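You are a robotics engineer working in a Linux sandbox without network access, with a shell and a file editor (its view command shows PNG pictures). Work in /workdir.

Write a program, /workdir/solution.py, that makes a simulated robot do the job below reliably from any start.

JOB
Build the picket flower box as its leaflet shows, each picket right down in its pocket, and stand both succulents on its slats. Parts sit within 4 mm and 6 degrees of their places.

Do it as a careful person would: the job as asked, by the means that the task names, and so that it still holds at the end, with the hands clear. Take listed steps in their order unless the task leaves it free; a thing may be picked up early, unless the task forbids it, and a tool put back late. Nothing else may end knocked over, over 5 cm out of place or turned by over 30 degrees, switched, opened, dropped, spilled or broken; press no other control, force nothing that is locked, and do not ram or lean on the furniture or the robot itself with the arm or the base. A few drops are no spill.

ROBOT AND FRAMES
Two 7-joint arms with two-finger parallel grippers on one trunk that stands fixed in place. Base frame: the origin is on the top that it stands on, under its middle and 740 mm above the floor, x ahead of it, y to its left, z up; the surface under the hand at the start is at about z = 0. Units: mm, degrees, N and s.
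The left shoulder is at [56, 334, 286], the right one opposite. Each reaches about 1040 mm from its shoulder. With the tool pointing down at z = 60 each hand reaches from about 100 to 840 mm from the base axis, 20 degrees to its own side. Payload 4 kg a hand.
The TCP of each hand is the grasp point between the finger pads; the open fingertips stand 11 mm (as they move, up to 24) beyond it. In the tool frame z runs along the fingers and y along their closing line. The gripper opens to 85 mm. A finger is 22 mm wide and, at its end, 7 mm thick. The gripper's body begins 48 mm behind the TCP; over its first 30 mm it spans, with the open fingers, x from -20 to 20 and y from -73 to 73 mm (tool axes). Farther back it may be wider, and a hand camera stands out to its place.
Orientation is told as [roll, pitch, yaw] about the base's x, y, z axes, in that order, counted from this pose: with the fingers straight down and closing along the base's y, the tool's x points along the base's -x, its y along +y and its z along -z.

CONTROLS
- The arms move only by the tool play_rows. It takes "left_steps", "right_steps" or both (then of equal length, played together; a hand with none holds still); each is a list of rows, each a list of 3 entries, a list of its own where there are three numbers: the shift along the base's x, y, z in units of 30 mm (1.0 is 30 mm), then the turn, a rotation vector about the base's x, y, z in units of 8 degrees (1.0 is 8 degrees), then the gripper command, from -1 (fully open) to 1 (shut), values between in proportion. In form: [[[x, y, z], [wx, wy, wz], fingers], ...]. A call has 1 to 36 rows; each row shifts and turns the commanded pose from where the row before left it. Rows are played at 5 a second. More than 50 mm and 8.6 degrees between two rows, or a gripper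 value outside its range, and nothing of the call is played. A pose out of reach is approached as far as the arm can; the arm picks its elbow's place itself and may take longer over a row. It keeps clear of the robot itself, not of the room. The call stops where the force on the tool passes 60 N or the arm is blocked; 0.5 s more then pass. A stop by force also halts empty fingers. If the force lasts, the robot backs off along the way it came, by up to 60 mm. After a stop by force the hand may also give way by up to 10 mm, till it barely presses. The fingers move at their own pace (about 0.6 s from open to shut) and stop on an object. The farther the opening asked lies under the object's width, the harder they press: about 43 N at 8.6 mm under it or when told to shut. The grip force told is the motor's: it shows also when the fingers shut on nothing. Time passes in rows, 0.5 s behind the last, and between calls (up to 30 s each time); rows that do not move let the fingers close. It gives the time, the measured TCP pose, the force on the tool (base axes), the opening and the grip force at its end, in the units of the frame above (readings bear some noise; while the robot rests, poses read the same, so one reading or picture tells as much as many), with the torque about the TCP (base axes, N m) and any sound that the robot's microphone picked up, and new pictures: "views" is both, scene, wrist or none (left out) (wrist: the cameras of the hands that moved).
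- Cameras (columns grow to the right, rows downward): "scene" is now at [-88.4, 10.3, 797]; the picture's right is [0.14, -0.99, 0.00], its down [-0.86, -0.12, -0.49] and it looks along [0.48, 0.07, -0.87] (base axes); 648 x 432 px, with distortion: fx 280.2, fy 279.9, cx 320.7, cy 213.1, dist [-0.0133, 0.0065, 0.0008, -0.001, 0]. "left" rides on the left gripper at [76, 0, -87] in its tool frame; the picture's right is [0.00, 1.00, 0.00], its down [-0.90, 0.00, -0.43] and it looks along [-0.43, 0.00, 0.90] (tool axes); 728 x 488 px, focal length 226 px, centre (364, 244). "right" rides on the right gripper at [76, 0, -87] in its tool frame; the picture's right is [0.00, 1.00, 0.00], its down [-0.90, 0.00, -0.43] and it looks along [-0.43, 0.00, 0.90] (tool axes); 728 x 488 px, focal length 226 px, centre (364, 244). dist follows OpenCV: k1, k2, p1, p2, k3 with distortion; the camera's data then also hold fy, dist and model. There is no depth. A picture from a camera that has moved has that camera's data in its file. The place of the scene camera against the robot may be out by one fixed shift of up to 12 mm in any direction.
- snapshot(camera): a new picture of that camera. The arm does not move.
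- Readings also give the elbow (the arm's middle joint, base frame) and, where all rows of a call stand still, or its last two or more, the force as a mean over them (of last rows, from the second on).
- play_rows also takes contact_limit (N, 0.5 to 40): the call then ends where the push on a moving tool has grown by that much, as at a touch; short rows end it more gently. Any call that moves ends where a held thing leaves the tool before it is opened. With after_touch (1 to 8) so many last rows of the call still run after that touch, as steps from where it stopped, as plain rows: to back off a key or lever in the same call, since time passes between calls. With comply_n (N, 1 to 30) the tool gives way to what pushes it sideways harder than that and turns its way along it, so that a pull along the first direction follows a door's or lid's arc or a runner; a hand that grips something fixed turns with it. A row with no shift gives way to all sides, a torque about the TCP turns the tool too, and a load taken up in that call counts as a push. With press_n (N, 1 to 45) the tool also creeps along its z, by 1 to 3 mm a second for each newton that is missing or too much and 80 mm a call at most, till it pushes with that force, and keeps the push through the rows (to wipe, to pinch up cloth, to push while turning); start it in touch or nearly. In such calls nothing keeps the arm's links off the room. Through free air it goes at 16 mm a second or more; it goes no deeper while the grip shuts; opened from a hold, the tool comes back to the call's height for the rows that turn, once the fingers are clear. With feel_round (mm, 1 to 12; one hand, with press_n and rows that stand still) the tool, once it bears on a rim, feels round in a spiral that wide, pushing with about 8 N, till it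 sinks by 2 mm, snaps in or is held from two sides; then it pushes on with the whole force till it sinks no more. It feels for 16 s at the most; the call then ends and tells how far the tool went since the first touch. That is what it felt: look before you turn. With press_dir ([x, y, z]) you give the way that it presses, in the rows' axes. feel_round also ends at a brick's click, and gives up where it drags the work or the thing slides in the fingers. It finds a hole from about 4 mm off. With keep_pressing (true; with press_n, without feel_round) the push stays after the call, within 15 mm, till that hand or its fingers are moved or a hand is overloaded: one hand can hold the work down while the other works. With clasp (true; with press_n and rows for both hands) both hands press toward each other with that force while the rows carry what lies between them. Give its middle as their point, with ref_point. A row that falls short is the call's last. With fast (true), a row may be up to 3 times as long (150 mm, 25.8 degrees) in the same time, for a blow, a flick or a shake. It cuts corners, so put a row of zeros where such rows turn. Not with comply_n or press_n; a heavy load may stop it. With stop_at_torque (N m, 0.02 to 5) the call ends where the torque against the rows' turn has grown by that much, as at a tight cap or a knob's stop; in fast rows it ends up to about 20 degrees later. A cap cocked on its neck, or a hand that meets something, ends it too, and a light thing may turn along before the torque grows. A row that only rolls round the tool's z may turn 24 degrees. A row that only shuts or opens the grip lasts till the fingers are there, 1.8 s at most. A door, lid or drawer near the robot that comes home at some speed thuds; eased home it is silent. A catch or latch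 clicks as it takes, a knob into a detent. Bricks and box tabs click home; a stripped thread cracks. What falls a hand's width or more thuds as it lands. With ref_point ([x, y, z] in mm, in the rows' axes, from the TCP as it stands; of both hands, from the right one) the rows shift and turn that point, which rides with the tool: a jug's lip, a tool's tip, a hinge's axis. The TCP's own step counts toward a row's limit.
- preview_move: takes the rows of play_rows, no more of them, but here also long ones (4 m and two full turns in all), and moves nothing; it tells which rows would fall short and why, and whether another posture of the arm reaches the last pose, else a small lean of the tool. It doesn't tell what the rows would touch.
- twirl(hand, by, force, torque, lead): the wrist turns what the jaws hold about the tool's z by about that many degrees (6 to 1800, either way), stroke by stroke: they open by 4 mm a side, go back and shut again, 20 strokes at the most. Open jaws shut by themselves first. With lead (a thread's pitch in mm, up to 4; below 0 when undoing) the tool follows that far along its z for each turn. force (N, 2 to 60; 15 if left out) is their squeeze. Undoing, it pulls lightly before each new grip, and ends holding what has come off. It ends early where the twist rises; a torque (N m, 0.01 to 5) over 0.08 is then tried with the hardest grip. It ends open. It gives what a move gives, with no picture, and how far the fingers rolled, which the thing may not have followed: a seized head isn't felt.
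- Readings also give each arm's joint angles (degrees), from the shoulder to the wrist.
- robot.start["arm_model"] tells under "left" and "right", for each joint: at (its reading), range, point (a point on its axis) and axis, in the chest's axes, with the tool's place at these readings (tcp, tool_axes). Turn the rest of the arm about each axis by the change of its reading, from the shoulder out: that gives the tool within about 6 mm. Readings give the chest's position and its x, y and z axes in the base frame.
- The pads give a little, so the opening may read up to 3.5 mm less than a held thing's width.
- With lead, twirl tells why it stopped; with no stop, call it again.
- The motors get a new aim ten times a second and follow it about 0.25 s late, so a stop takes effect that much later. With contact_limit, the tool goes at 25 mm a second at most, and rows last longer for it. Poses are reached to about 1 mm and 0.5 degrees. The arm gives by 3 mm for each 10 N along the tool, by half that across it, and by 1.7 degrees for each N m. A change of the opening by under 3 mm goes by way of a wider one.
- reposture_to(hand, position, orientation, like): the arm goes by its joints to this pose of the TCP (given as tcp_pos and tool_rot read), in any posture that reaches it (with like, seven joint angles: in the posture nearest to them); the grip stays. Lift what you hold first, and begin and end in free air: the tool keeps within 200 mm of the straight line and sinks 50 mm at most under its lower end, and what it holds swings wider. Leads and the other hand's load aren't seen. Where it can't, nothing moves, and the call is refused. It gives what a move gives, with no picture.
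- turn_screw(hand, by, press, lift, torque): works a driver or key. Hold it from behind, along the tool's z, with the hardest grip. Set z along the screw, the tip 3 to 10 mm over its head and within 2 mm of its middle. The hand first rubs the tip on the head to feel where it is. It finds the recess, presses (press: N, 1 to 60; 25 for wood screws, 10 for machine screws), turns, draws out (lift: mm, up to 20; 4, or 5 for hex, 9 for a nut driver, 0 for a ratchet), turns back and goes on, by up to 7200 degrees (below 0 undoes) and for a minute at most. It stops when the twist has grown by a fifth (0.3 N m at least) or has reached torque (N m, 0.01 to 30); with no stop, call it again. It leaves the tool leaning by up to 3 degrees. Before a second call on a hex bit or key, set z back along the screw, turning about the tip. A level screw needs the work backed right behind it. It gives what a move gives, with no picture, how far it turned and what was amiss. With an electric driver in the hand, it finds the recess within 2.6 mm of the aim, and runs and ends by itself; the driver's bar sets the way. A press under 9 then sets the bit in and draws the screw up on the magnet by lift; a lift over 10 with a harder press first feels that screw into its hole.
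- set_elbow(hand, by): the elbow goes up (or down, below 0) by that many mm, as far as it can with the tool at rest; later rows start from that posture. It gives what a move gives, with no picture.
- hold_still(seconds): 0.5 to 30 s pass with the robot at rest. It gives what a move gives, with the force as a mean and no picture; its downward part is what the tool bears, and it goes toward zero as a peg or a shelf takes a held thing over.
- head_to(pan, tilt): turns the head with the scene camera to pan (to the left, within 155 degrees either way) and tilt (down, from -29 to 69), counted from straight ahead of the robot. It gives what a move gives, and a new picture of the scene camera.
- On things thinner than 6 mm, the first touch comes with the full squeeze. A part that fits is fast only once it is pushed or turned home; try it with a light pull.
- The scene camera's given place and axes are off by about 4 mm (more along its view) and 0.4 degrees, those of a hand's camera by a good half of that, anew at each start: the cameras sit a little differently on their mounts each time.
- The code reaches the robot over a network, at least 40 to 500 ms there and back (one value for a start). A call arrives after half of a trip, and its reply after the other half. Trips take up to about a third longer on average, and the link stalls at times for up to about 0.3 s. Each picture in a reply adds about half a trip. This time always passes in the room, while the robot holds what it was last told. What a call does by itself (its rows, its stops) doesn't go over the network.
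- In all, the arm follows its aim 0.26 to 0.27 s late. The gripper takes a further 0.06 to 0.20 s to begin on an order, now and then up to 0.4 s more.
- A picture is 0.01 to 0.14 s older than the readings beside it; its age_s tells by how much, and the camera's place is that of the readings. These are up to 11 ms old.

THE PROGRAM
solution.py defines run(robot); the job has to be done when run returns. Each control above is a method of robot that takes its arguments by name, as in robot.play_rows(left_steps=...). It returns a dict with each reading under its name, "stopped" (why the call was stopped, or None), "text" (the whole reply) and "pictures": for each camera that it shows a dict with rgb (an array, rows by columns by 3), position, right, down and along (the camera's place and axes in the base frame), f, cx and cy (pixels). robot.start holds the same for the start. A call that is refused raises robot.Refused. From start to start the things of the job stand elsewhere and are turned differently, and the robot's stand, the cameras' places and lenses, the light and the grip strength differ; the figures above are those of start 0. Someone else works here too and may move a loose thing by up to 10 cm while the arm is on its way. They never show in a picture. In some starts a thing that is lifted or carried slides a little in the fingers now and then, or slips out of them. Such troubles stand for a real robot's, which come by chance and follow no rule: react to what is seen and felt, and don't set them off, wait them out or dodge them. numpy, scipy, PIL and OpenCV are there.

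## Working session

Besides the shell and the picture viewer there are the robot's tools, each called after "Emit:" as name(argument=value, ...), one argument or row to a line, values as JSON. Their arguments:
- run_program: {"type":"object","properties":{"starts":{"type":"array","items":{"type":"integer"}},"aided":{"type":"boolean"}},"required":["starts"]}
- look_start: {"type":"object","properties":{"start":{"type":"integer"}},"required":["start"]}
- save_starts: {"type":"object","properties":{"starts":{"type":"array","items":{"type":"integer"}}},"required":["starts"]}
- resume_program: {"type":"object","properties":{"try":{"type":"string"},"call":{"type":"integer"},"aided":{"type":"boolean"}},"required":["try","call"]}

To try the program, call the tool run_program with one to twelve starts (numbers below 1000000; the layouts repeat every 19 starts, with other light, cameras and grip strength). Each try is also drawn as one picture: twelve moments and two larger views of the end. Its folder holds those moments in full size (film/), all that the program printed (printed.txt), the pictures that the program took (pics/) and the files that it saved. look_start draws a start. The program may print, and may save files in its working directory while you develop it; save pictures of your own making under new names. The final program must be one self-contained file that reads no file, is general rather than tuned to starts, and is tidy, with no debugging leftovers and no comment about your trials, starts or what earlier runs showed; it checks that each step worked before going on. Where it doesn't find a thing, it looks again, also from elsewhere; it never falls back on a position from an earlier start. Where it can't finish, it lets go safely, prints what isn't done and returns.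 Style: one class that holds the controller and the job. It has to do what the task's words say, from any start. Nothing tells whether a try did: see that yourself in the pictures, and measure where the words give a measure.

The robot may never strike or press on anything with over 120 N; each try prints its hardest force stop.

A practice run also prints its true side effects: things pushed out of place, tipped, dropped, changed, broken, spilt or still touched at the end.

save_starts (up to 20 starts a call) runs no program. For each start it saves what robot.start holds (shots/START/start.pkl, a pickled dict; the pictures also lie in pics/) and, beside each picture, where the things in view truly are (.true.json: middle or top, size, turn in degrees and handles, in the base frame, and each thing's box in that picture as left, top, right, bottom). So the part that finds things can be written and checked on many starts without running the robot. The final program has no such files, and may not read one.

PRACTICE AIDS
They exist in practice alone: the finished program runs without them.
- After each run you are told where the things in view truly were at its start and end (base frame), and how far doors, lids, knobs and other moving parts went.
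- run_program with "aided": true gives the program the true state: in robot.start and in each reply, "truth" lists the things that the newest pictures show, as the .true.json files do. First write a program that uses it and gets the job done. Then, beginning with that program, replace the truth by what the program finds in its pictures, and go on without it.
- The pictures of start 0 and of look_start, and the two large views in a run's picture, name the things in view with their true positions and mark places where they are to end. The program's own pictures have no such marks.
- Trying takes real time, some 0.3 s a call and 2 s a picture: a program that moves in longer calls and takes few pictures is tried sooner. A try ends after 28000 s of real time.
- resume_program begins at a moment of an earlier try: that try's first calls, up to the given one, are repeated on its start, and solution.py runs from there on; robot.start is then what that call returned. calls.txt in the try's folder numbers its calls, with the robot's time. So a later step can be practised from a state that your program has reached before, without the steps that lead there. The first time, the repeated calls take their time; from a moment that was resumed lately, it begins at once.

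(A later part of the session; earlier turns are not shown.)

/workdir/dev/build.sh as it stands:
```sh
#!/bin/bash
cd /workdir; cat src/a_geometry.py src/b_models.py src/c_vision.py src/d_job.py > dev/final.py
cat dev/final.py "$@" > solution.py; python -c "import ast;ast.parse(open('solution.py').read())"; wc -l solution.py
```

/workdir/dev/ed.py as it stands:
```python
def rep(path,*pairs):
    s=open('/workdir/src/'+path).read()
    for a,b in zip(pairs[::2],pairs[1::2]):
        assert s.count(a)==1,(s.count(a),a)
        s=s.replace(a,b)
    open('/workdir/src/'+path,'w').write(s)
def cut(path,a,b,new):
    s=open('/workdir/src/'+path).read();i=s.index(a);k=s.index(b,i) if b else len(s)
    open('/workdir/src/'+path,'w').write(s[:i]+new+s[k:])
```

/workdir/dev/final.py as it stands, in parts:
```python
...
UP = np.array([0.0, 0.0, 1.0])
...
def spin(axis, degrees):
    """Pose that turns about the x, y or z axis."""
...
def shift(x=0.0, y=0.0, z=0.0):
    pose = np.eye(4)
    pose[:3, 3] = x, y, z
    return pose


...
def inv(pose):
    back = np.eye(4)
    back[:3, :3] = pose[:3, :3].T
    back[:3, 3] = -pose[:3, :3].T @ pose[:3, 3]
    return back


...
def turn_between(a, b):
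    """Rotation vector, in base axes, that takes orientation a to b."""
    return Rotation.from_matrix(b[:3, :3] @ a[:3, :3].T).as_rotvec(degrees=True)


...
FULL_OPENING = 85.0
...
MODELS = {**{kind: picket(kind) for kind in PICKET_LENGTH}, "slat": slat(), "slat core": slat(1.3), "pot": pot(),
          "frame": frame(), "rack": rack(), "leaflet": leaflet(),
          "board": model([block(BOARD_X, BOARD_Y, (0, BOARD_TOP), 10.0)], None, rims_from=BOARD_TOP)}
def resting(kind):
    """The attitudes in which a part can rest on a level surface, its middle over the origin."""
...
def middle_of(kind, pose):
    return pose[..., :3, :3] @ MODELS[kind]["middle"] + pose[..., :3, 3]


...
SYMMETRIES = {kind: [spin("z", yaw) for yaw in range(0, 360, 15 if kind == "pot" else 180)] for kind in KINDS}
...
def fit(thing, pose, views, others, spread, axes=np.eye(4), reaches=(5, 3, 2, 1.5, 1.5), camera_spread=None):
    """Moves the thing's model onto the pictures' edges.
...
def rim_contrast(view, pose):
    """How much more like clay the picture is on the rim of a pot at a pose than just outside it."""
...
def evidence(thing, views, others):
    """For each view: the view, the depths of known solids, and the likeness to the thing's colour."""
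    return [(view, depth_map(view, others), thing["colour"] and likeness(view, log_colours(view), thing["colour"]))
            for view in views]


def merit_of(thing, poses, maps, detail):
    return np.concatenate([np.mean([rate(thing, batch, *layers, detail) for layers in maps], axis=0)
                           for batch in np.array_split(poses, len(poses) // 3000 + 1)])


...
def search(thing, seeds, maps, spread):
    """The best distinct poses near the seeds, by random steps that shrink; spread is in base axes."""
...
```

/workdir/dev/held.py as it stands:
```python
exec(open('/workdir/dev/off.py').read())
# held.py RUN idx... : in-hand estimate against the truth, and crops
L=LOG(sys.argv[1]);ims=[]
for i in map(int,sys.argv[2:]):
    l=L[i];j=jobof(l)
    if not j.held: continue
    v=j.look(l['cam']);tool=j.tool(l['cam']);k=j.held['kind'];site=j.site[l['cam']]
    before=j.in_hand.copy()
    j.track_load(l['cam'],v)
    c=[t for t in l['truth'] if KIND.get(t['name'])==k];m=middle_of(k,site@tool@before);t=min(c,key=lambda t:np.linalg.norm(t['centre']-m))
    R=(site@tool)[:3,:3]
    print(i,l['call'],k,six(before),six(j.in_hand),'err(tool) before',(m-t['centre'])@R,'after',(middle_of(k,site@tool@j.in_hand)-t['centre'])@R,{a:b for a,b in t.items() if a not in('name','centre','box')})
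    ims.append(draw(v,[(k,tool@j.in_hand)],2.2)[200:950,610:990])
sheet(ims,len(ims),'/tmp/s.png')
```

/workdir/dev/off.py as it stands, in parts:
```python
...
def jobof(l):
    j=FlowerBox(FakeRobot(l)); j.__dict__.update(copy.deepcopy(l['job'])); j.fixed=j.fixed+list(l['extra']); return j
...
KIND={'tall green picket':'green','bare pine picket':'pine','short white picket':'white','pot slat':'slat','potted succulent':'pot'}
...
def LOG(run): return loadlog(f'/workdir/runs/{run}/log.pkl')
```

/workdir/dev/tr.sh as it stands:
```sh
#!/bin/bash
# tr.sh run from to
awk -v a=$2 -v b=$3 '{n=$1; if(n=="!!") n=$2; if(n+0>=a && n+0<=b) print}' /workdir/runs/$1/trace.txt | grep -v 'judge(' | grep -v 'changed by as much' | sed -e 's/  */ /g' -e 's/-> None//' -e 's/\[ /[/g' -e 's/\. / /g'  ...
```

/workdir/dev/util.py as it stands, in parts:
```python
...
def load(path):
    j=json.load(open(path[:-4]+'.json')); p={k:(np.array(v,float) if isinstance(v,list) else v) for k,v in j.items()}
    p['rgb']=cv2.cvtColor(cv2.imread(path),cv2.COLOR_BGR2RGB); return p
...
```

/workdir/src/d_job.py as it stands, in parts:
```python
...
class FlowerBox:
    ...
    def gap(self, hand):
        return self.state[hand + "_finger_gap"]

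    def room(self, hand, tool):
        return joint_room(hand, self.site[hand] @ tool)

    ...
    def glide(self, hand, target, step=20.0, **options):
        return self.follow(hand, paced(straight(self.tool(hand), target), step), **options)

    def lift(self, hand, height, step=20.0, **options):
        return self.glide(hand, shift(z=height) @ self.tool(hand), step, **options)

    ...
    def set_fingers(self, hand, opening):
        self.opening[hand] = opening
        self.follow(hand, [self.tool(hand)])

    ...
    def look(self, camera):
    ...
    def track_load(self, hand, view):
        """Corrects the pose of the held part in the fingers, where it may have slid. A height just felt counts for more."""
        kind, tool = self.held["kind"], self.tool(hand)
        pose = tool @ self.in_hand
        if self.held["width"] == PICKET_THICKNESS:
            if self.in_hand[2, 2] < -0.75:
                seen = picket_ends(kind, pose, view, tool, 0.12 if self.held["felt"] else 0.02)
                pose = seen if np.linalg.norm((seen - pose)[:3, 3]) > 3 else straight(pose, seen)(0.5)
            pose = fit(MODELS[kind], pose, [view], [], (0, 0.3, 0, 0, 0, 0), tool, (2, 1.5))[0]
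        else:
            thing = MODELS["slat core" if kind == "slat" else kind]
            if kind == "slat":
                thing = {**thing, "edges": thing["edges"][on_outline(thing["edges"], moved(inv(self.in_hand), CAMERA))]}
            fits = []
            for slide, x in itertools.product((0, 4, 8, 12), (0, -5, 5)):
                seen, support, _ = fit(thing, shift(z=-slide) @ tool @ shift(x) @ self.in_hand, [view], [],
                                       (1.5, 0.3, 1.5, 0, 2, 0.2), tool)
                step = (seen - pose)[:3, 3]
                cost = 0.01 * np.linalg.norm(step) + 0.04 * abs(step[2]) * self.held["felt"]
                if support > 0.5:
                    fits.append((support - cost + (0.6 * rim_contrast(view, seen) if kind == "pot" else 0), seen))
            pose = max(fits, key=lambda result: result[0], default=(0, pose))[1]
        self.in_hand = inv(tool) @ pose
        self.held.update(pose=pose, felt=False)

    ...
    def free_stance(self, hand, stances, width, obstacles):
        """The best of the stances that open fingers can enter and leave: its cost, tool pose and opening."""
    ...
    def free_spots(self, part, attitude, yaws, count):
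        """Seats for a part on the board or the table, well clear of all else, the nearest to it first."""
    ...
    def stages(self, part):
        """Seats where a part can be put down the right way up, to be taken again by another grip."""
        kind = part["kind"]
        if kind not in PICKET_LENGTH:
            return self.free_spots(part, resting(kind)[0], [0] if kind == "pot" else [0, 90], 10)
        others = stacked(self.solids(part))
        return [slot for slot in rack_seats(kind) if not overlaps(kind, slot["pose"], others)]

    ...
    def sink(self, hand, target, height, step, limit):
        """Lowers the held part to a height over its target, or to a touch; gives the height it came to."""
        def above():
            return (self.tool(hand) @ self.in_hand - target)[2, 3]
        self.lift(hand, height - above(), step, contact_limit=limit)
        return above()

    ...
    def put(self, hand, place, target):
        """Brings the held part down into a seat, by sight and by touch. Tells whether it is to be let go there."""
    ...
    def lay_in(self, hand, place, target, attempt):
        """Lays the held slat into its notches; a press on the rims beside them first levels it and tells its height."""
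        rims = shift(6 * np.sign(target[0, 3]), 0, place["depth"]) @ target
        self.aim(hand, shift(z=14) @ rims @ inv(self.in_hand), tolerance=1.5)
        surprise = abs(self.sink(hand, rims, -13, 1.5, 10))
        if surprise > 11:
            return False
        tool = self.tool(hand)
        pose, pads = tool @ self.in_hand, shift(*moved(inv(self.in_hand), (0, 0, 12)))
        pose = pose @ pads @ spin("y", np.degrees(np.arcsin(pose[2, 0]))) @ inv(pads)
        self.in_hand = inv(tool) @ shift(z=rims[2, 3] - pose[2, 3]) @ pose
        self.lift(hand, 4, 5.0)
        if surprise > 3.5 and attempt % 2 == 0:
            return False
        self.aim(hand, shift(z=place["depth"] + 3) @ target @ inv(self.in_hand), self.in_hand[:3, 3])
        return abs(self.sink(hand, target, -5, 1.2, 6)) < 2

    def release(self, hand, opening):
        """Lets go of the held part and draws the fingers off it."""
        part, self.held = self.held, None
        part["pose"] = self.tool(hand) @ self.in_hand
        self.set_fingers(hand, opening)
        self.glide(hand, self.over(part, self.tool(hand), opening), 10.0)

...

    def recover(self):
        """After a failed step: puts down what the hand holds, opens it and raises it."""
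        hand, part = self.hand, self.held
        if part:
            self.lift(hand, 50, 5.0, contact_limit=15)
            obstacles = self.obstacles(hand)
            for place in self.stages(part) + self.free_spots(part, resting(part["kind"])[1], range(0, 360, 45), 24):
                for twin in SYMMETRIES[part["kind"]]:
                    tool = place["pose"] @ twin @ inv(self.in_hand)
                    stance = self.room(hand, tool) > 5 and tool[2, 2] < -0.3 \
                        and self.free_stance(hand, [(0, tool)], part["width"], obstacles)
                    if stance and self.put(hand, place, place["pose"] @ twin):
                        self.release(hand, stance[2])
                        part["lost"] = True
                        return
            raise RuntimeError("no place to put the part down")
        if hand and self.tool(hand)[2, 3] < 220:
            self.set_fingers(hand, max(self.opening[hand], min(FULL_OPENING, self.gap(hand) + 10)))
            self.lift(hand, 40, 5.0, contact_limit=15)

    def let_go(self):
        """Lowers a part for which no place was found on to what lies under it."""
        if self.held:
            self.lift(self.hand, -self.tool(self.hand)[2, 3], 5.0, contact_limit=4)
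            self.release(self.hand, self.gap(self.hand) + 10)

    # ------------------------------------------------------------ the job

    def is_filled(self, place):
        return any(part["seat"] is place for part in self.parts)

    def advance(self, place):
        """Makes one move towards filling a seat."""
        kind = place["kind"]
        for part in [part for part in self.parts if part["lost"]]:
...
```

```bash
cd /workdir; cat > /tmp/e2.py <<'EOF'
exec(open('/workdir/dev/ed.py').read())
rep('d_job.py','''        return abs(self.sink(hand, target, -5, 1.2, 6)) < 2
''','''        height = self.sink(hand, target, -5, 1.2, 6)
        if 2 <= height < 6 and self.slide_home(hand, target[:3, 0]):
            height = self.sink(hand, target, -5, 1.2, 6)
        return abs(height) < 2

    def slide_home(self, hand, way):
        """Slides a slat that has only one end in its notch until that end meets the wall. Tells whether it did."""
        way = way * (1 if np.cross(self.state[hand + "_torque"], UP) @ way > 0 else -1)
        self.lift(hand, 1.0)
        return any(self.glide(hand, shift(*reach * way) @ self.tool(hand), 0.6, contact_limit=3) for reach in (7, -15))
''','''cost = 0.01 * np.linalg.norm(step) + 0.04 * abs(step[2]) * self.held["felt"]''',
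'''cost = 0.025 * np.linalg.norm(step[:2]) + (0.05 if self.held["felt"] else 0.01) * abs(step[2])''')
cut('d_job.py','    def recover(self):','    # ------------------------------------------------------------ the job','''    def recover(self):
        """After a failed step: puts down what the hand holds, opens it and raises it."""
        hand, part = self.hand, self.held
        if part:
            self.lift(hand, 50, 5.0, contact_limit=15)
            kind, obstacles = part["kind"], self.obstacles(hand)
            for places in (self.stages(part), self.free_spots(part, resting(kind)[1], range(0, 360, 45), 24)):
                for place, twin in itertools.product(places, SYMMETRIES[kind]):
                    tool = shift(z=8) @ place["pose"] @ twin @ inv(self.in_hand)
                    if self.room(hand, tool) > 5 and tool[2, 2] < -0.3 \\
                            and self.free_stance(hand, [(0, tool)], part["width"], obstacles):
                        if self.put(hand, place, place["pose"] @ twin) or not place["depth"]:
                            return self.let_go()
                        break
            self.let_go()
        elif hand and self.tool(hand)[2, 3] < 220:
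            self.set_fingers(hand, max(self.opening[hand], min(FULL_OPENING, self.gap(hand) + 10)))
            self.lift(hand, 40, 5.0, contact_limit=15)

    def let_go(self):
        """Lowers the held part, if there is one, on to what lies under it; it has to be looked for again."""
        if self.held:
            self.held["lost"] = True
            self.lift(self.hand, -self.tool(self.hand)[2, 3], 2.5, contact_limit=4)
            self.release(self.hand, self.gap(self.hand) + 10)

''')
EOF
python /tmp/e2.py; dev/tr.sh 011_start7 411 440 200 | grep -v "spot(\|track_frame" | head -24; python dev/held.py 011_start7 51 52 53 | cut -c1-260;  dev/tr.sh 011_start6 0 500 150 | grep -B3 -A3 "sink.*\(36\|28\).00, 1.20, 5) -> [34]" | grep -v travel | head -24
```

```text
 411 is_seated(<pot [0 40 80 0 0 0] R seated>, [view48]) -> True 
411 fill(seat(pot [0 -40 80]))  cpu15
 411 pick(move(right <pot [114.4 -381.5 18.6 59.2 61.8 -72.3] L> cost 122 grip [-26.3 0 45.6 -173.9 0 -46.6] open 74/74 to [0 -40 80 0 0 -30])) -> False gap 74.5
 411 travel(right, [116.7 -433 93.8 -100.9 96.6 45.6], 74.20)  q[-43 54 4 86 -33 84 -24]
 414 confirm(<pot [114.4 -381.5 18.6 59.2 61.8 -72.3] L>, [view49]) -> False <pot [126.1 -383 18.6 71.5 53.3 -87.4] L LOST>
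 414 hunt(<pot [126.1 -383 18.6 71.5 53.3 -87.4] L LOST>)  <pot [112.7 -381.7 18.6 59.1 61.9 -72.2] L> cpu8
 414 travel(right, [64 -386.9 290 173.9 -46.6 0 ], 85.00)  q[-21 6 -2 104 0 71 -11]
 417 travel(right, [-6 -296.9 290 173.9 -46.6 0 ], 85.00)  q[-14 -6 -8 115 -1 71 -24]
 420 pick(move(right <pot [112.7 -381.7 18.6 59.1 61.9 -72.2] L> cost 132 grip [26.3 0 45.6 0 -150 0 ] open 74/65 to [0 -40 80 0 0 -180])) -> True gap 55.1
 420 travel(right, [115 -433.2 93.8 -95.9 -100.3 -43.3], 74.20)  q[-59 57 -24 86 -15 76 140]
 423 confirm(<pot [112.7 -381.7 18.6 59.1 61.9 -72.2] L>, [view52]) -> True <pot [112.6 -381.6 18.6 59.5 61.6 -72.7] L>
 428 put(right, seat(pot [0 -40 80]), [0 -40 80 0 0 -180]) -> True 
 428 travel(right, [0.1 -40 157.1 173.9 0 -46.6])  q[26 35 -6 97 -12 75 -26]
 431 track_load(right, view53)  [31.7 0 49.4 0 -149.6 0 ]
 432 sink( -12, 1.20, 4) -> -0.23 off [0.2 0.7] F [-0.1, -1.0, 1.0] T [0.0, -0.05, -0.01]
 433 release(right, 65.20)  
 435 inspect([<pot [0 -40 80 0 0 -180] R seated>], right)  
 435 travel(right, [-60 0 270 180 0 0], 85.00)  q[46 7 -9 106 1 67 -56]
 438 is_seated(<pot [0 -40 80 0 0 -180] R seated>, [view54]) -> False 
 438 travel(right, [-30 102 270 155.9 -90 0 ], 85.00)  q[58 20 -2 89 0 71 -120]
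53 431 pot [  26.5    0.    46.    -0.  -150.    -0. ] [  30.     0.2   52.5   -0.1 -149.8   -0. ] err(tool) before [-1.7  0.2 -3.6] after [1.7 0.5 2.9] {'size': [57.0, 57.0, 71.0], 'yaw': 146.0, 'tilt': 3, 'foot_top_z': [99.0, 174.0]}
```

View /tmp/s.png

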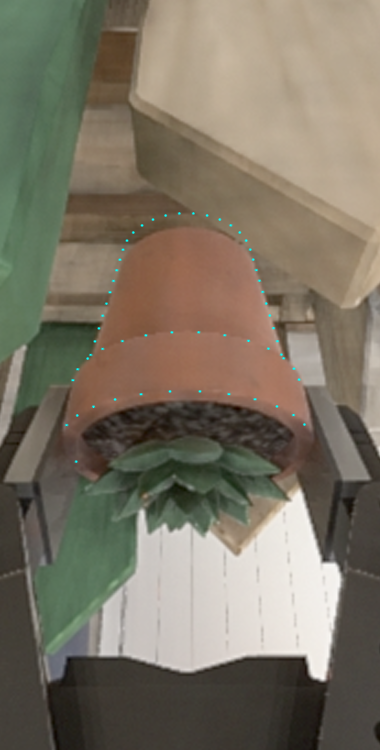

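```bash
cd /workdir; cat > /tmp/t2.py <<'EOF'
exec(open('/workdir/dev/off.py').read())
import glob
D=[]
for run in sorted(glob.glob('runs/00[789]_*')+glob.glob('runs/011*'))[int(sys.argv[1])::2]:
    L=LOG(run[5:]);last=-9
    for i,l in enumerate(L):
        if not l['job']['held'] or l['job']['held']['kind']!='pot' or l['cam']=='scene' or not l['truth']: continue
        skip=last==i-1;last=i
        if skip: continue
        j=jobof(l);hand=l['cam'];view=j.look(hand);tool=j.tool(hand);site=j.site[hand];thing=MODELS['pot'];pose=tool@j.in_hand
        c=[t for t in l['truth'] if KIND.get(t['name'])=='pot'];m=middle_of('pot',site@pose);t=min(c,key=lambda t:np.linalg.norm(t['centre']-m));R=(site@tool)[:3,:3]
        maps=evidence(thing,[view],[])
        pads=shift(z=5)
        seeds=np.array([shift(z=-s)@tool@shift(x)@pads@spin('y',a)@inv(pads)@j.in_hand for s in np.arange(-3,18,1.) for x in np.arange(-6,6.1,1) for a in np.arange(-9,9.1,1.5)])
        t0=time.time();mer=merit_of(thing,seeds,maps,150)
        cost=np.array([np.linalg.norm((s-pose)[:2,3]) for s in seeds])
        def row(p,s):
            st=middle_of('pot',p)-middle_of('pot',pose)
            return (s,merit_of(thing,p[None],maps,400)[0],rim_contrast(view,p),np.linalg.norm(st[:2]),abs(st[2]),np.linalg.norm(turn_between(p,pose)),*((middle_of('pot',site@p)-t['centre'])@R),np.degrees(np.arccos(p[2,2]))-t['tilt'])
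        A=[row(*fit(thing, shift(z=-slide) @ tool @ shift(x) @ j.in_hand, [view], [], (1.5, 0.3, 1.5, 0, 2, 0.2), tool)[:2]) for slide in (0, 4, 8, 12) for x in (0, -5, 5)]
        top=[]
        for k in np.argsort(-mer):
            if all(np.abs((seeds[k]-q)[:3,3]).max()>2.5 for q in top): top.append(seeds[k])
            if len(top)==8: break
        B=[row(*fit(thing,q,[view],[],(1.5,.3,1.5,0,2,.2),tool,(3,2,1.5))[:2]) for q in top]
        D.append((run[5:],i,np.degrees(np.arctan2(j.in_hand[0,2],-j.in_hand[2,2])),(m-t['centre'])@R,np.array(A),np.array(B),time.time()-t0))
pickle.dump(D,open('/tmp/pot%s.pkl'%sys.argv[1],'wb'))
EOF
python /tmp/t2.py 0 & python /tmp/t2.py 1; wait; cat > /tmp/t3.py <<'EOF'
import pickle,numpy as np
np.set_printoptions(suppress=True,precision=1,linewidth=200)
D=pickle.load(open('/tmp/pot0.pkl','rb'))+pickle.load(open('/tmp/pot1.pkl','rb'));print(len(D),np.mean([d[-1] for d in D]))
def pick(o,w): return o[np.argmax(o[:,:6]@w)]
for name,sel in (('A',lambda d:d[4]),('B',lambda d:d[5]),('AB',lambda d:np.vstack(d[4:6]))):
  for w in ((1,0,.6,-.025,-.01,0),(1,1,.6,-.025,-.01,0),(1,2,.6,-.025,-.01,-.01),(1,1,0,-.025,-.01,0),(1,1,1,-.025,-.01,-.01)):
    E=np.array([pick(sel(d),np.array(w))[6:] for d in D]);print(name,w,'rms',np.sqrt((E**2).mean(0)),'max',abs(E).max(0))
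for d in D:
    b=pick(d[5],np.array((1,1,.6,-.025,-.01,0)))
    if abs(b[6])>2 or abs(b[8])>2.5 or abs(b[9])>2.5: print(d[0],d[1],round(d[2]),d[3],b)
EOF
python /tmp/t3.py
```

```text
36 1.060886800289154
A (1, 0, 0.6, -0.025, -0.01, 0) rms [1.5 0.4 1.  0.8] max [3.2 1.  2.2 2.9]
A (1, 1, 0.6, -0.025, -0.01, 0) rms [1.4 0.4 1.1 0.8] max [2.4 1.  2.9 2.9]
A (1, 2, 0.6, -0.025, -0.01, -0.01) rms [1.4 0.4 1.1 0.8] max [2.4 1.  2.9 2.9]
A (1, 1, 0, -0.025, -0.01, 0) rms [1.4 0.4 1.4 0.8] max [2.4 1.  4.4 2.9]
A (1, 1, 1, -0.025, -0.01, -0.01) rms [1.4 0.4 1.1 0.8] max [2.4 1.  2.9 2.9]
B (1, 0, 0.6, -0.025, -0.01, 0) rms [3.  0.4 2.6 4.1] max [ 6.7  1.  10.3  7.7]
B (1, 1, 0.6, -0.025, -0.01, 0) rms [3.  0.4 2.  4. ] max [6.7 1.  6.7 7.1]
B (1, 2, 0.6, -0.025, -0.01, -0.01) rms [2.7 0.4 2.  3.8] max [6.7 1.  6.7 6.9]
B (1, 1, 0, -0.025, -0.01, 0) rms [2.7 0.4 2.8 4. ] max [6.7 0.9 8.4 6.9]
B (1, 1, 1, -0.025, -0.01, -0.01) rms [3.  0.4 1.9 3.9] max [6.7 1.  6.7 7.1]
AB (1, 0, 0.6, -0.025, -0.01, 0) rms [1.5 0.4 0.9 1.2] max [2.9 1.  2.2 3.8]
AB (1, 1, 0.6, -0.025, -0.01, 0) rms [2.  0.4 1.1 2.6] max [5.  1.  3.6 5.6]
AB (1, 2, 0.6, -0.025, -0.01, -0.01) rms [2.  0.4 1.2 2.4] max [5.  1.  3.6 5.3]
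AB (1, 1, 0, -0.025, -0.01, 0) rms [1.7 0.4 1.6 2.3] max [5.  1.  4.4 5.6]
AB (1, 1, 1, -0.025, -0.01, -0.01) rms [1.8 0.4 1.  2.1] max [4.9 1.  3.6 5.3]
008_start0 79 0 [ 2.4  0.6 -0.3] [ 0.5  0.5  0.4  4.3  2.1  7.3  6.7  0.4 -2.4  6.9]
008_start0 82 -30 [ 2.   0.  -2.2] [ 0.7  0.4  0.1  1.   2.5  2.2  2.4 -0.1  0.5  2.4]
008_start2 89 0 [ 0.7 -0.1 -0.8] [ 0.6  0.5  0.4  2.5  0.7  5.5  3.2 -0.3 -1.5  5.5]
009_start12 64 0 [ 2.2  0.2 -7.2] [ 0.7  0.4  0.4  2.2  6.   3.5  4.5 -0.  -1.2  0.6]
009_start16 59 30 [-0.9 -0.6  1.8] [ 0.8  0.3  0.8  0.6  1.4  5.9 -0.7 -0.5  0.3  5.6]
009_start16 69 0 [ 1.2  0.1 -0.6] [0.6 0.5 0.4 1.1 2.5 4.8 2.3 0.1 1.9 4.8]
009_start5 48 0 [ 0.3  0.3 -0.6] [ 0.6  0.5  0.4  2.6  0.2  4.9  2.9  0.2 -0.8  3.8]
011_start12 49 0 [ 2.   0.1 -0.7] [ 0.8  0.5  0.4  2.9  1.3  5.2  4.9  0.1 -2.   5.2]
011_start12 52 -120 [ 0.9 -0.3 -0.7] [ 0.8 -0.   0.   2.1  1.3  1.   1.6 -0.6 -3.1  0.5]
011_start6 54 0 [ 1.4  0.4 -0.6] [ 0.8  0.6  0.4  2.8  0.9  4.1  4.2  0.3 -1.5  4. ]
011_start6 57 15 [ 1.1 -0.1 -0.6] [ 0.9  0.7  0.5  1.5  0.1  3.7  2.6 -0.1 -0.1  3.7]
007_start3 62 0 [ 0.7 -0.  -0. ] [ 0.6  0.4  0.3  4.2  1.4  5.3  4.9  0.  -1.5  5.3]
008_start1 59 0 [ 1.7  0.4 -0.7] [ 0.7  0.5  0.4  1.6  1.7  4.5  3.3  0.6 -2.4  4.9]
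008_start1 62 15 [-0.5  0.5  0.2] [ 0.7  0.6  0.7  1.4  1.7  4.2  1.4  0.4 -1.1  4.4]
008_start1 66 -15 [-1.4  0.4 -9.1] [ 0.9  0.5  0.2  0.6  6.   1.5  0.7  0.6 -3.4  0.4]
008_start3 49 0 [ 1.4  0.4 -0.9] [ 0.5  0.5  0.3  4.1  2.2  7.1  5.6  0.6 -3.1  7.1]
008_start3 52 15 [ 0.8  0.2 -0.1] [ 0.6  0.7  0.5  3.4  3.5  5.5  5.   0.2 -2.6  5.3]
009_start14 48 0 [ 1.6  0.4 -0.1] [0.8 0.5 0.2 0.6 0.4 0.6 2.2 0.3 0.3 0.6]
009_start14 54 0 [0.5 0.2 2.3] [ 0.8  0.5  0.2  1.7  2.7  1.4  2.2  0.1 -0.4  1.3]
009_start17 51 0 [ 1.4  0.2 -0.3] [ 0.7  0.5  0.3  3.5  0.9  5.8  4.9  0.2 -1.2  5.8]
009_start17 54 0 [-0.3  0.4 -0.5] [ 0.6  0.5  0.4  0.2  7.2  4.8 -0.5  0.6  6.7  4.8]
009_start7 48 -15 [ 1.8  0.3 -1.1] [0.7 0.4 0.2 0.7 1.6 6.1 2.9 0.1 0.2 5.3]
011_start16 48 30 [-1.4 -0.3  1.8] [ 0.6  0.2  0.8  0.3  2.2  4.3 -0.5 -0.1 -0.2  4.3]
011_start16 51 -90 [0.3 0.1 0.4] [ 0.8  0.3 -0.   0.6  1.8  3.5  0.5  0.3 -1.5  3. ]
011_start16 54 30 [-1.8  0.9  2.5] [ 0.5  0.2  0.7  1.2  3.7  6.  -1.   1.  -1.3  4.2]
011_start4 55 0 [ 1.8  0.4 -0.7] [0.6 0.5 0.3 1.2 3.1 5.2 3.  0.4 2.4 5.1]
011_start4 58 15 [ 2.  -0.5  0.1] [ 0.7  0.5  0.5  0.3  0.2  4.2  2.3 -0.3  0.4  4. ]
011_start7 47 -15 [ 1.5 -0.1 -0.8] [ 0.8  0.4  0.1  0.9  1.9  1.6  1.8  0.  -2.9  1.5]
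011_start7 63 0 [ 0.8 -0.4 -0.7] [ 0.6  0.6  0.3  0.9  4.3  5.1  1.7 -0.4  3.6  5.3]
```

```bash
cd /workdir; cat > dev/multi.sh <<'EOF'
#!/bin/bash
# puts that took several attempts
python - "$@" <<'PY'
import sys,re
for run in sys.argv[1:]:
    L=[re.sub(r'\s+',' ',l) for l in open(f'/workdir/runs/{run}/trace.txt')];out=None
    def flush():
        if out and len(out)>2: print(run,' | '.join(out)[:420])
    for l in L:
        m=re.search(r'(\d+) put\((\w+), seat\((\w+) \[([^\]]*)\].*-> (\w+)',l)
        if m: flush();out=[' '.join(m.groups())];continue
        m=re.search(r'track_load.*\[([^\]]*)\]',l)
        if m and out: a=m.group(1).split();out.append('x%s z%s r%s'%(a[0],a[2],','.join(a[3:])));continue
        m=re.search(r'sink\(.*-> (\S+)',l)
        if m and out and len(out)>1: out[-1]=out[-1].split(' h')[0]+' h'+m.group(1)
    flush()
PY
EOF
chmod +x dev/multi.sh; dev/multi.sh 011_start{12,16,7,4,6}; dev/build.sh dev/tail.py
```

```text
011_start12 48 right slat 23. 0. 66. True | x-1. z25.4 r180.,-0.,-0.7 h7.70 | x-0.6 z25.3 r180.,-0.1,-0.6 h0.20
011_start16 66 left slat -23. 0. 66. True | x-55.6 z26.3 r-180.,0.2,0.4 h7.81 | x-56.1 z26.1 r-180.,0.1,-0.1 h0.10
011_start4 48 right slat 23. 0. 66. True | x0.4 z34. r180.,-0.,-0.4 h-8.07 | x-0.1 z33.9 r180.,-0.1,-0.4 h0.30
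011_start6 51 right slat 23. 0. 66. True | x0.3 z26.5 r180.,0.2,-1.4 h4.10 | x-0.1 z25.8 r-180.,-0.3,0. h3.40 | x0.3 z24.1 r-180.,-0.2,3.1 h4.30 | x-0.1 z24.7 r-180.,-0.,1.7 h3.80 | x0.2 z23.4 r-180.,0.,3.9 h0.00
011_start6 125 left slat -23. 0. 66. True | x1.7 z28.1 r-179.1,0.1,17.9 h4.27 | x3.3 z30.6 r-179.2,0.2,16.9 h3.27 | x3.5 z30.5 r-179.4,0.3,14.5 h0.30
1727 solution.py
```

Emit:
run_program(
  starts=[18,6,8,9,10,11,13,15],
  aided=true,
)

```text
start 18: the program ran to its end; ended at 981 s after 364 calls; force stops 0; side effects: none; picture: runs/012_start18/film.png
truly, at the start (base frame, mm): pot slat middle [330.0, 345.0, 19.0], turned 0.0 degrees; potted succulent middle [146.0, -369.0, 26.0], turned -136.0 degrees; pot slat middle [330.0, 285.0, 19.0], turned 0.0 degrees; potted succulent middle [401.0, -286.0, 48.0], turned -25.0 degrees; tall green picket middle [476.0, 205.0, 97.0], turned -90.0 degrees; tall green picket middle [476.0, -205.0, 97.0], turned -90.0 degrees; bare pine picket middle [418.0, 205.0, 83.0], turned -90.0 degrees; bare pine picket middle [418.0, -205.0, 83.0], turned -90.0 degrees; bare pine picket middle [302.0, 205.0, 83.0], turned -90.0 degrees; bare pine picket middle [360.0, -205.0, 83.0], turned -90.0 degrees; short white picket middle [244.0, 205.0, 70.0], turned -90.0 degrees; short white picket middle [360.0, 205.0, 70.0], turned -90.0 degrees; short white picket middle [244.0, -205.0, 70.0], turned -90.0 degrees; short white picket middle [302.0, -205.0, 70.0], turned -90.0 degrees; flower box leaflet middle [643.0, 76.0, 133.0], turned -87.0 degrees; flower box frame middle [315.0, 0.0, 43.0], turned -90.0 degrees
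truly, at the end (base frame, mm): pot slat middle [293.0, -1.0, 73.0], turned -90.0 degrees; potted succulent middle [146.0, -369.0, 26.0], turned -136.0 degrees; pot slat middle [340.0, -2.0, 73.0], turned 90.0 degrees; potted succulent middle [401.0, -286.0, 48.0], turned -25.0 degrees; tall green picket middle [385.0, 0.0, 107.0], turned -90.0 degrees; tall green picket middle [247.0, 0.0, 107.0], turned -90.0 degrees; bare pine picket middle [385.0, 57.0, 93.0], turned -90.0 degrees; bare pine picket middle [247.0, -59.0, 93.0], turned -90.0 degrees; bare pine picket middle [247.0, 58.0, 93.0], turned -90.0 degrees; bare pine picket middle [384.0, -59.0, 93.0], turned -90.0 degrees; short white picket middle [287.0, -98.0, 80.0], turned -180.0 degrees; short white picket middle [287.0, 98.0, 80.0], turned -179.0 degrees; short white picket middle [345.0, 98.0, 80.0], turned 1.0 degrees; short white picket middle [302.0, -205.0, 70.0], turned -90.0 degrees
Stopped early: a white picket could not be put in its place
Not done: the white picket at x 29, y -98 of the frame
Not done: the succulent at x 0, y 40 of the frame
Not done: the succulent at x 0, y -40 of the frame
 332 hunt(<white [ 0. -300. 0. 0. 0. 0.] None LOST>) -> None <white [ -95.1 -379.5 6. 90. -0.1 -0.1] L> cpu12
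 338 detour(<white [ -95.1 -379.5 6. 90. -0.1 -0.1] L>, seat(white [ 29.3 -98.3 22. ])) -> move(right <white [ -95.1 -379.5 6. 90.
 338 pick(move(right <white [ -95.1 -379.5 6. 90. -0.1 -0.1] L> cost 190 grip [-61.5 -0. 58.3 -90.7 90.7 -52.4] open 68/68 to [161
 342 hunt(<white [-224.2 -450.8 0. 0. 0. 138.1] L LOST>) -> None <white [-172.2 -529.9 25. -58.7 75.4 58.7] L> cpu12
 348 detour(<white [-172.2 -529.9 25. -58.7 75.4 58.7] L>, seat(white [ 29.3 -98.3 22. ])) -> move(left <white [-172.2 -529.9 25. 
 348 pick(move(left <white [-172.2 -529.9 25. -58.7 75.4 58.7] L> cost 177 grip [ 70.1 0. 52.5 -0. -120. -0. ] open 30/30 to [ 161
355 travel RAISED no free way for the left hand
357 travel RAISED no free way for the left hand
calls 364 clock 978.6 probes 11

start 6: the program ran to its end; ended at 962 s after 403 calls; force stops 0; side effects: none; picture: runs/012_start6/film.png
truly, at the start (base frame, mm): pot slat middle [280.0, 345.0, 19.0], turned 0.0 degrees; potted succulent middle [195.0, -346.0, 48.0], turned 91.0 degrees; pot slat middle [280.0, 285.0, 19.0], turned 0.0 degrees; potted succulent middle [392.0, -303.0, 48.0], turned -151.0 degrees; tall green picket middle [426.0, 205.0, 97.0], turned -90.0 degrees; tall green picket middle [426.0, -205.0, 97.0], turned -90.0 degrees; bare pine picket middle [368.0, 205.0, 83.0], turned -90.0 degrees; bare pine picket middle [368.0, -205.0, 83.0], turned -90.0 degrees; bare pine picket middle [252.0, 205.0, 83.0], turned -90.0 degrees; bare pine picket middle [310.0, -205.0, 83.0], turned -90.0 degrees; short white picket middle [194.0, 205.0, 70.0], turned -90.0 degrees; short white picket middle [310.0, 205.0, 70.0], turned -90.0 degrees; short white picket middle [194.0, -205.0, 70.0],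 turned -90.0 degrees; short white picket middle [252.0, -205.0, 70.0], turned -90.0 degrees; flower box leaflet middle [591.0, -27.0, 133.0], turned -87.0 degrees; flower box frame middle [265.0, 0.0, 43.0], turned -90.0 degrees
truly, at the end (base frame, mm): pot slat middle [242.0, 2.0, 73.0], turned -90.0 degrees; potted succulent middle [265.0, -37.0, 116.0], turned 91.0 degrees; pot slat middle [288.0, 1.0, 73.0], turned 90.0 degrees; potted succulent middle [265.0, 41.0, 116.0], turned -31.0 degrees; tall green picket middle [333.0, 0.0, 107.0], turned -90.0 degrees; tall green picket middle [197.0, 1.0, 107.0], turned -90.0 degrees; bare pine picket middle [333.0, 60.0, 93.0], turned -90.0 degrees; bare pine picket middle [334.0, -57.0, 93.0], turned 90.0 degrees; bare pine picket middle [196.0, 59.0, 93.0], turned -90.0 degrees; bare pine picket middle [197.0, -57.0, 93.0], turned 90.0 degrees; short white picket middle [236.0, 99.0, 80.0], turned -180.0 degrees; short white picket middle [294.0, 99.0, 80.0], turned -180.0 degrees; short white picket middle [236.0, -97.0, 80.0], turned 0.0 degrees; short white picket middle [295.0, -97.0, 80.0], turned 0.0 degrees

calls 403 clock 961.8 probes 14

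start 8: the program ran to its end; ended at 1385 s after 517 calls; force stops 0; side effects: none; picture: runs/012_start8/film.png
truly, at the start (base frame, mm): pot slat middle [280.0, 345.0, 19.0], turned 0.0 degrees; potted succulent middle [200.0, -297.0, 48.0], turned -55.0 degrees; pot slat middle [280.0, 285.0, 19.0], turned 0.0 degrees; potted succulent middle [384.0, -322.0, 48.0], turned 149.0 degrees; tall green picket middle [426.0, 205.0, 97.0], turned -90.0 degrees; tall green picket middle [426.0, -205.0, 97.0], turned -90.0 degrees; bare pine picket middle [368.0, 205.0, 83.0], turned -90.0 degrees; bare pine picket middle [368.0, -205.0, 83.0], turned -90.0 degrees; bare pine picket middle [252.0, 205.0, 83.0], turned -90.0 degrees; bare pine picket middle [310.0, -205.0, 83.0], turned -90.0 degrees; short white picket middle [194.0, 205.0, 70.0], turned -90.0 degrees; short white picket middle [310.0, 205.0, 70.0], turned -90.0 degrees; short white picket middle [194.0, -205.0, 70.0], turned -90.0 degrees; short white picket middle [252.0, -205.0, 70.0], turned -90.0 degrees; flower box frame middle [265.0, 0.0, 43.0], turned -90.0 degrees; flower box leaflet middle [580.0, 0.0, 133.0], turned -90.0 degrees
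truly, at the end (base frame, mm): pot slat middle [288.0, 0.0, 73.0], turned -90.0 degrees; potted succulent middle [265.0, 39.0, 116.0], turned -55.0 degrees; pot slat middle [242.0, -2.0, 73.0], turned -90.0 degrees; potted succulent middle [263.0, -40.0, 116.0], turned -121.0 degrees; tall green picket middle [196.0, -1.0, 107.0], turned -90.0 degrees; tall green picket middle [334.0, -1.0, 107.0], turned 90.0 degrees; bare pine picket middle [333.0, 59.0, 93.0], turned -90.0 degrees; bare pine picket middle [333.0, -59.0, 93.0], turned 90.0 degrees; bare pine picket middle [196.0, 58.0, 93.0], turned -90.0 degrees; bare pine picket middle [195.0, -60.0, 93.0], turned 90.0 degrees; short white picket middle [236.0, 97.0, 80.0], turned -180.0 degrees; short white picket middle [294.0, 98.0, 80.0], turned 0.0 degrees; short white picket middle [236.0, -99.0, 80.0], turned 0.0 degrees; short white picket middle [293.0, -98.0, 80.0], turned 0.0 degrees
48 STOP stopped in row 8 (right hand): the held thing left the tool; the commanded pose is now the
48 travel RAISED the part slipped out of the fingers
 50 hunt(<slat [ 15.3 285.2 132.8 0.3 -0.1 -0. ] L LOST>) -> None <slat [ 15.3 287.4 12. 0. 0. -0.1] L> cpu5
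71 STOP stopped in row 9 (right hand): the held thing left the tool; the commanded pose is now the
71 travel RAISED the part slipped out of the fingers
 71 hunt(<slat [ 58.9 165.2 198.3 0.4 -0.1 -37.5] L LOST>) -> None <slat [ 37.3 310.2 12. 0. 0. -2.2] L> cpu5
 79 detour(<slat [ 37.3 310.2 12. 0. 0. -2.2] L>, seat(slat [23. 0. 66.])) -> None 
 79 detour(<slat [ 14.7 345.3 12. 0. 0. -0. ] L>, seat(slat [23. 0. 66.])) -> None 
calls 517 clock 1384.7 probes 15

start 9: the program ran to its end; ended at 1039 s after 400 calls; force stops 0; side effects: none; picture: runs/012_start9/film.png
truly, at the start (base frame, mm): pot slat middle [330.0, 245.0, 19.0], turned 0.0 degrees; potted succulent middle [270.0, -470.0, 48.0], turned -78.0 degrees; pot slat middle [330.0, 185.0, 19.0], turned 0.0 degrees; potted succulent middle [407.0, -426.0, 48.0], turned -29.0 degrees; tall green picket middle [476.0, 105.0, 97.0], turned -90.0 degrees; tall green picket middle [476.0, -305.0, 97.0], turned -90.0 degrees; bare pine picket middle [418.0, 105.0, 83.0], turned -90.0 degrees; bare pine picket middle [418.0, -305.0, 83.0], turned -90.0 degrees; bare pine picket middle [302.0, 105.0, 83.0], turned -90.0 degrees; bare pine picket middle [360.0, -305.0, 83.0], turned -90.0 degrees; short white picket middle [244.0, 105.0, 70.0], turned -90.0 degrees; short white picket middle [360.0, 105.0, 70.0], turned -90.0 degrees; short white picket middle [244.0, -305.0, 70.0], turned -90.0 degrees; short white picket middle [302.0, -305.0, 70.0], turned -90.0 degrees; flower box leaflet middle [640.0, -71.0, 133.0], turned -88.0 degrees; picket board middle [360.0, -100.0, 19.0], turned -90.0 degrees
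truly, at the end (base frame, mm): pot slat middle [292.0, -100.0, 73.0], turned 90.0 degrees; potted succulent middle [313.0, -142.0, 116.0], turned -19.0 degrees; pot slat middle [338.0, -101.0, 73.0], turned 90.0 degrees; potted succulent middle [315.0, -60.0, 116.0], turned 122.0 degrees; tall green picket middle [247.0, -101.0, 107.0], turned 90.0 degrees; tall green picket middle [384.0, -100.0, 107.0], turned 90.0 degrees; bare pine picket middle [247.0, -42.0, 93.0], turned -90.0 degrees; bare pine picket middle [384.0, -159.0, 93.0], turned 90.0 degrees; bare pine picket middle [384.0, -43.0, 93.0], turned 90.0 degrees; bare pine picket middle [246.0, -159.0, 93.0], turned -90.0 degrees; short white picket middle [345.0, -3.0, 80.0], turned 0.0 degrees; short white picket middle [286.0, -3.0, 80.0], turned 0.0 degrees; short white picket middle [343.0, -199.0, 80.0], turned 0.0 degrees; short white picket middle [286.0, -198.0, 80.0], turned -180.0 degrees

calls 400 clock 1038.1 probes 14

start 10: the program ran to its end; ended at 972 s after 412 calls; force stops 0; side effects: none; picture: runs/012_start10/film.png
truly, at the start (base frame, mm): pot slat middle [330.0, 345.0, 19.0], turned 0.0 degrees; potted succulent middle [278.0, -366.0, 48.0], turned -79.0 degrees; pot slat middle [330.0, 285.0, 19.0], turned 0.0 degrees; potted succulent middle [413.0, -344.0, 48.0], turned 117.0 degrees; tall green picket middle [476.0, 205.0, 97.0], turned -90.0 degrees; tall green picket middle [476.0, -205.0, 97.0], turned -90.0 degrees; bare pine picket middle [418.0, 205.0, 83.0], turned -90.0 degrees; bare pine picket middle [418.0, -205.0, 83.0], turned -90.0 degrees; bare pine picket middle [302.0, 205.0, 83.0], turned -90.0 degrees; bare pine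 picket middle [360.0, -205.0, 83.0], turned -90.0 degrees; short white picket middle [244.0, 205.0, 70.0], turned -90.0 degrees; short white picket middle [360.0, 205.0, 70.0], turned -90.0 degrees; short white picket middle [244.0, -205.0, 70.0], turned -90.0 degrees; short white picket middle [302.0, -205.0, 70.0], turned -90.0 degrees; flower box leaflet middle [647.0, 22.0, 133.0], turned -89.0 degrees; flower box frame middle [315.0, 0.0, 43.0], turned -90.0 degrees
truly, at the end (base frame, mm): pot slat middle [292.0, -2.0, 73.0], turned 90.0 degrees; potted succulent middle [313.0, -41.0, 116.0], turned -33.0 degrees; pot slat middle [339.0, 0.0, 73.0], turned 90.0 degrees; potted succulent middle [313.0, 39.0, 116.0], turned 117.0 degrees; tall green picket middle [384.0, 0.0, 107.0], turned -90.0 degrees; tall green picket middle [246.0, -1.0, 107.0], turned 90.0 degrees; bare pine picket middle [383.0, 59.0, 93.0], turned -90.0 degrees; bare pine picket middle [246.0, -59.0, 93.0], turned -90.0 degrees; bare pine picket middle [246.0, 58.0, 93.0], turned 90.0 degrees; bare pine picket middle [383.0, -58.0, 93.0], turned -90.0 degrees; short white picket middle [345.0, 97.0, 80.0], turned 180.0 degrees; short white picket middle [286.0, 97.0, 80.0], turned 0.0 degrees; short white picket middle [345.0, -99.0, 80.0], turned 0.0 degrees; short white picket middle [286.0, -99.0, 80.0], turned 0.0 degrees
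 406 is_seated(<slat [-23. 0. 66. -0. 0. 90.] S seated>, [view53]) -> False 
calls 412 clock 971.9 probes 15

start 11: the program ran to its end; ended at 952 s after 400 calls; force stops 0; side effects: none; picture: runs/012_start11/film.png
truly, at the start (base frame, mm): pot slat middle [280.0, 395.0, 19.0], turned 0.0 degrees; potted succulent middle [178.0, -294.0, 48.0], turned -24.0 degrees; pot slat middle [280.0, 335.0, 19.0], turned 0.0 degrees; potted succulent middle [397.0, -319.0, 48.0], turned 172.0 degrees; tall green picket middle [426.0, 255.0, 97.0], turned -90.0 degrees; tall green picket middle [426.0, -155.0, 97.0], turned -90.0 degrees; bare pine picket middle [368.0, 255.0, 83.0], turned -90.0 degrees; bare pine picket middle [368.0, -155.0, 83.0], turned -90.0 degrees; bare pine picket middle [252.0, 255.0, 83.0], turned -90.0 degrees; bare pine picket middle [310.0, -155.0, 83.0], turned -90.0 degrees; short white picket middle [194.0, 255.0, 70.0], turned -90.0 degrees; short white picket middle [310.0, 255.0, 70.0], turned -90.0 degrees; short white picket middle [194.0, -155.0, 70.0], turned -90.0 degrees; short white picket middle [252.0, -155.0, 70.0], turned -90.0 degrees; flower box leaflet middle [607.0, 67.0, 133.0], turned -90.0 degrees; flower box frame middle [265.0, 50.0, 43.0], turned -90.0 degrees
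truly, at the end (base frame, mm): pot slat middle [289.0, 50.0, 73.0], turned -90.0 degrees; potted succulent middle [263.0, 11.0, 116.0], turned -9.0 degrees; pot slat middle [241.0, 51.0, 73.0], turned 90.0 degrees; potted succulent middle [262.0, 89.0, 116.0], turned -68.0 degrees; tall green picket middle [333.0, 51.0, 107.0], turned 90.0 degrees; tall green picket middle [196.0, 49.0, 107.0], turned 90.0 degrees; bare pine picket middle [333.0, 109.0, 93.0], turned 90.0 degrees; bare pine picket middle [334.0, -9.0, 93.0], turned 90.0 degrees; bare pine picket middle [196.0, 108.0, 93.0], turned -90.0 degrees; bare pine picket middle [196.0, -9.0, 93.0], turned -90.0 degrees; short white picket middle [235.0, 148.0, 80.0], turned -180.0 degrees; short white picket middle [295.0, 148.0, 80.0], turned -180.0 degrees; short white picket middle [235.0, -48.0, 80.0], turned 0.0 degrees; short white picket middle [295.0, -48.0, 80.0], turned 0.0 degrees

calls 400 clock 952.0 probes 14

start 13: the program ran to its end; ended at 1107 s after 460 calls; force stops 0; side effects: none; picture: runs/012_start13/film.png
truly, at the start (base frame, mm): pot slat middle [280.0, 345.0, 19.0], turned 0.0 degrees; potted succulent middle [204.0, -359.0, 48.0], turned 17.0 degrees; pot slat middle [280.0, 285.0, 19.0], turned 0.0 degrees; potted succulent middle [385.0, -348.0, 48.0], turned 5.0 degrees; tall green picket middle [426.0, 205.0, 97.0], turned -90.0 degrees; tall green picket middle [426.0, -205.0, 97.0], turned -90.0 degrees; bare pine picket middle [368.0, 205.0, 83.0], turned -90.0 degrees; bare pine picket middle [368.0, -205.0, 83.0], turned -90.0 degrees; bare pine picket middle [252.0, 205.0, 83.0], turned -90.0 degrees; bare pine picket middle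 [310.0, -205.0, 83.0], turned -90.0 degrees; short white picket middle [194.0, 205.0, 70.0], turned -90.0 degrees; short white picket middle [310.0, 205.0, 70.0], turned -90.0 degrees; short white picket middle [194.0, -205.0, 70.0], turned -90.0 degrees; short white picket middle [252.0, -205.0, 70.0], turned -90.0 degrees; flower box leaflet middle [591.0, -127.0, 133.0], turned -92.0 degrees; picket board middle [310.0, 0.0, 19.0], turned -90.0 degrees
truly, at the end (base frame, mm): pot slat middle [241.0, -1.0, 73.0], turned -90.0 degrees; potted succulent middle [266.0, -39.0, 116.0], turned 1.0 degrees; pot slat middle [289.0, 0.0, 73.0], turned 90.0 degrees; potted succulent middle [264.0, 40.0, 116.0], turned -115.0 degrees; tall green picket middle [334.0, 0.0, 107.0], turned -90.0 degrees; tall green picket middle [196.0, 0.0, 107.0], turned -90.0 degrees; bare pine picket middle [333.0, 59.0, 93.0], turned -90.0 degrees; bare pine picket middle [333.0, -58.0, 93.0], turned 90.0 degrees; bare pine picket middle [197.0, 59.0, 93.0], turned -90.0 degrees; bare pine picket middle [196.0, -58.0, 93.0], turned 90.0 degrees; short white picket middle [237.0, 99.0, 80.0], turned 180.0 degrees; short white picket middle [295.0, 98.0, 80.0], turned -180.0 degrees; short white picket middle [295.0, -99.0, 80.0], turned 0.0 degrees; short white picket middle [235.0, -99.0, 80.0], turned 0.0 degrees

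calls 460 clock 1106.3 probes 17

start 15: the program ran to its end; ended at 1009 s after 416 calls; force stops 0; side effects: none; picture: runs/012_start15/film.png
truly, at the start (base frame, mm): pot slat middle [280.0, 245.0, 19.0], turned 0.0 degrees; potted succulent middle [188.0, -406.0, 48.0], turned 99.0 degrees; pot slat middle [280.0, 185.0, 19.0], turned 0.0 degrees; potted succulent middle [367.0, -372.0, 48.0], turned 180.0 degrees; tall green picket middle [426.0, 105.0, 97.0], turned -90.0 degrees; tall green picket middle [426.0, -305.0, 97.0], turned -90.0 degrees; bare pine picket middle [368.0, 105.0, 83.0], turned -90.0 degrees; bare pine picket middle [368.0, -305.0, 83.0], turned -90.0 degrees; bare pine picket middle [252.0, 105.0, 83.0], turned -90.0 degrees; bare pine picket middle [310.0, -305.0, 83.0], turned -90.0 degrees; short white picket middle [194.0, 105.0, 70.0], turned -90.0 degrees; short white picket middle [310.0, 105.0, 70.0], turned -90.0 degrees; short white picket middle [194.0, -305.0, 70.0], turned -90.0 degrees; short white picket middle [252.0, -305.0, 70.0], turned -90.0 degrees; flower box leaflet middle [591.0, -127.0, 133.0], turned -89.0 degrees; flower box frame middle [265.0, -100.0, 43.0], turned -90.0 degrees
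truly, at the end (base frame, mm): pot slat middle [241.0, -102.0, 73.0], turned -90.0 degrees; potted succulent middle [264.0, -140.0, 116.0], turned 174.0 degrees; pot slat middle [287.0, -100.0, 73.0], turned 90.0 degrees; potted succulent middle [263.0, -61.0, 116.0], turned -30.0 degrees; tall green picket middle [196.0, -100.0, 107.0], turned -90.0 degrees; tall green picket middle [333.0, -100.0, 107.0], turned 90.0 degrees; bare pine picket middle [333.0, -43.0, 93.0], turned 90.0 degrees; bare pine picket middle [333.0, -159.0, 93.0], turned 90.0 degrees; bare pine picket middle [196.0, -160.0, 93.0], turned -90.0 degrees; bare pine picket middle [195.0, -42.0, 93.0], turned 90.0 degrees; short white picket middle [235.0, -2.0, 80.0], turned -180.0 degrees; short white picket middle [295.0, -3.0, 80.0], turned 180.0 degrees; short white picket middle [295.0, -199.0, 80.0], turned 0.0 degrees; short white picket middle [236.0, -199.0, 80.0], turned 0.0 degrees
49 STOP stopped in row 9 (right hand): the held thing left the tool; the commanded pose is now the
49 lay_in RAISED the part slipped out of the fingers
 51 hunt(<slat [ 29.9 0.3 89. 0.2 0. -90.2] L LOST>) -> None <slat [ 19.8 -26.5 53.2 -15.9 16.8 92.7] T> cpu5
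calls 416 clock 1008.7 probes 15
```

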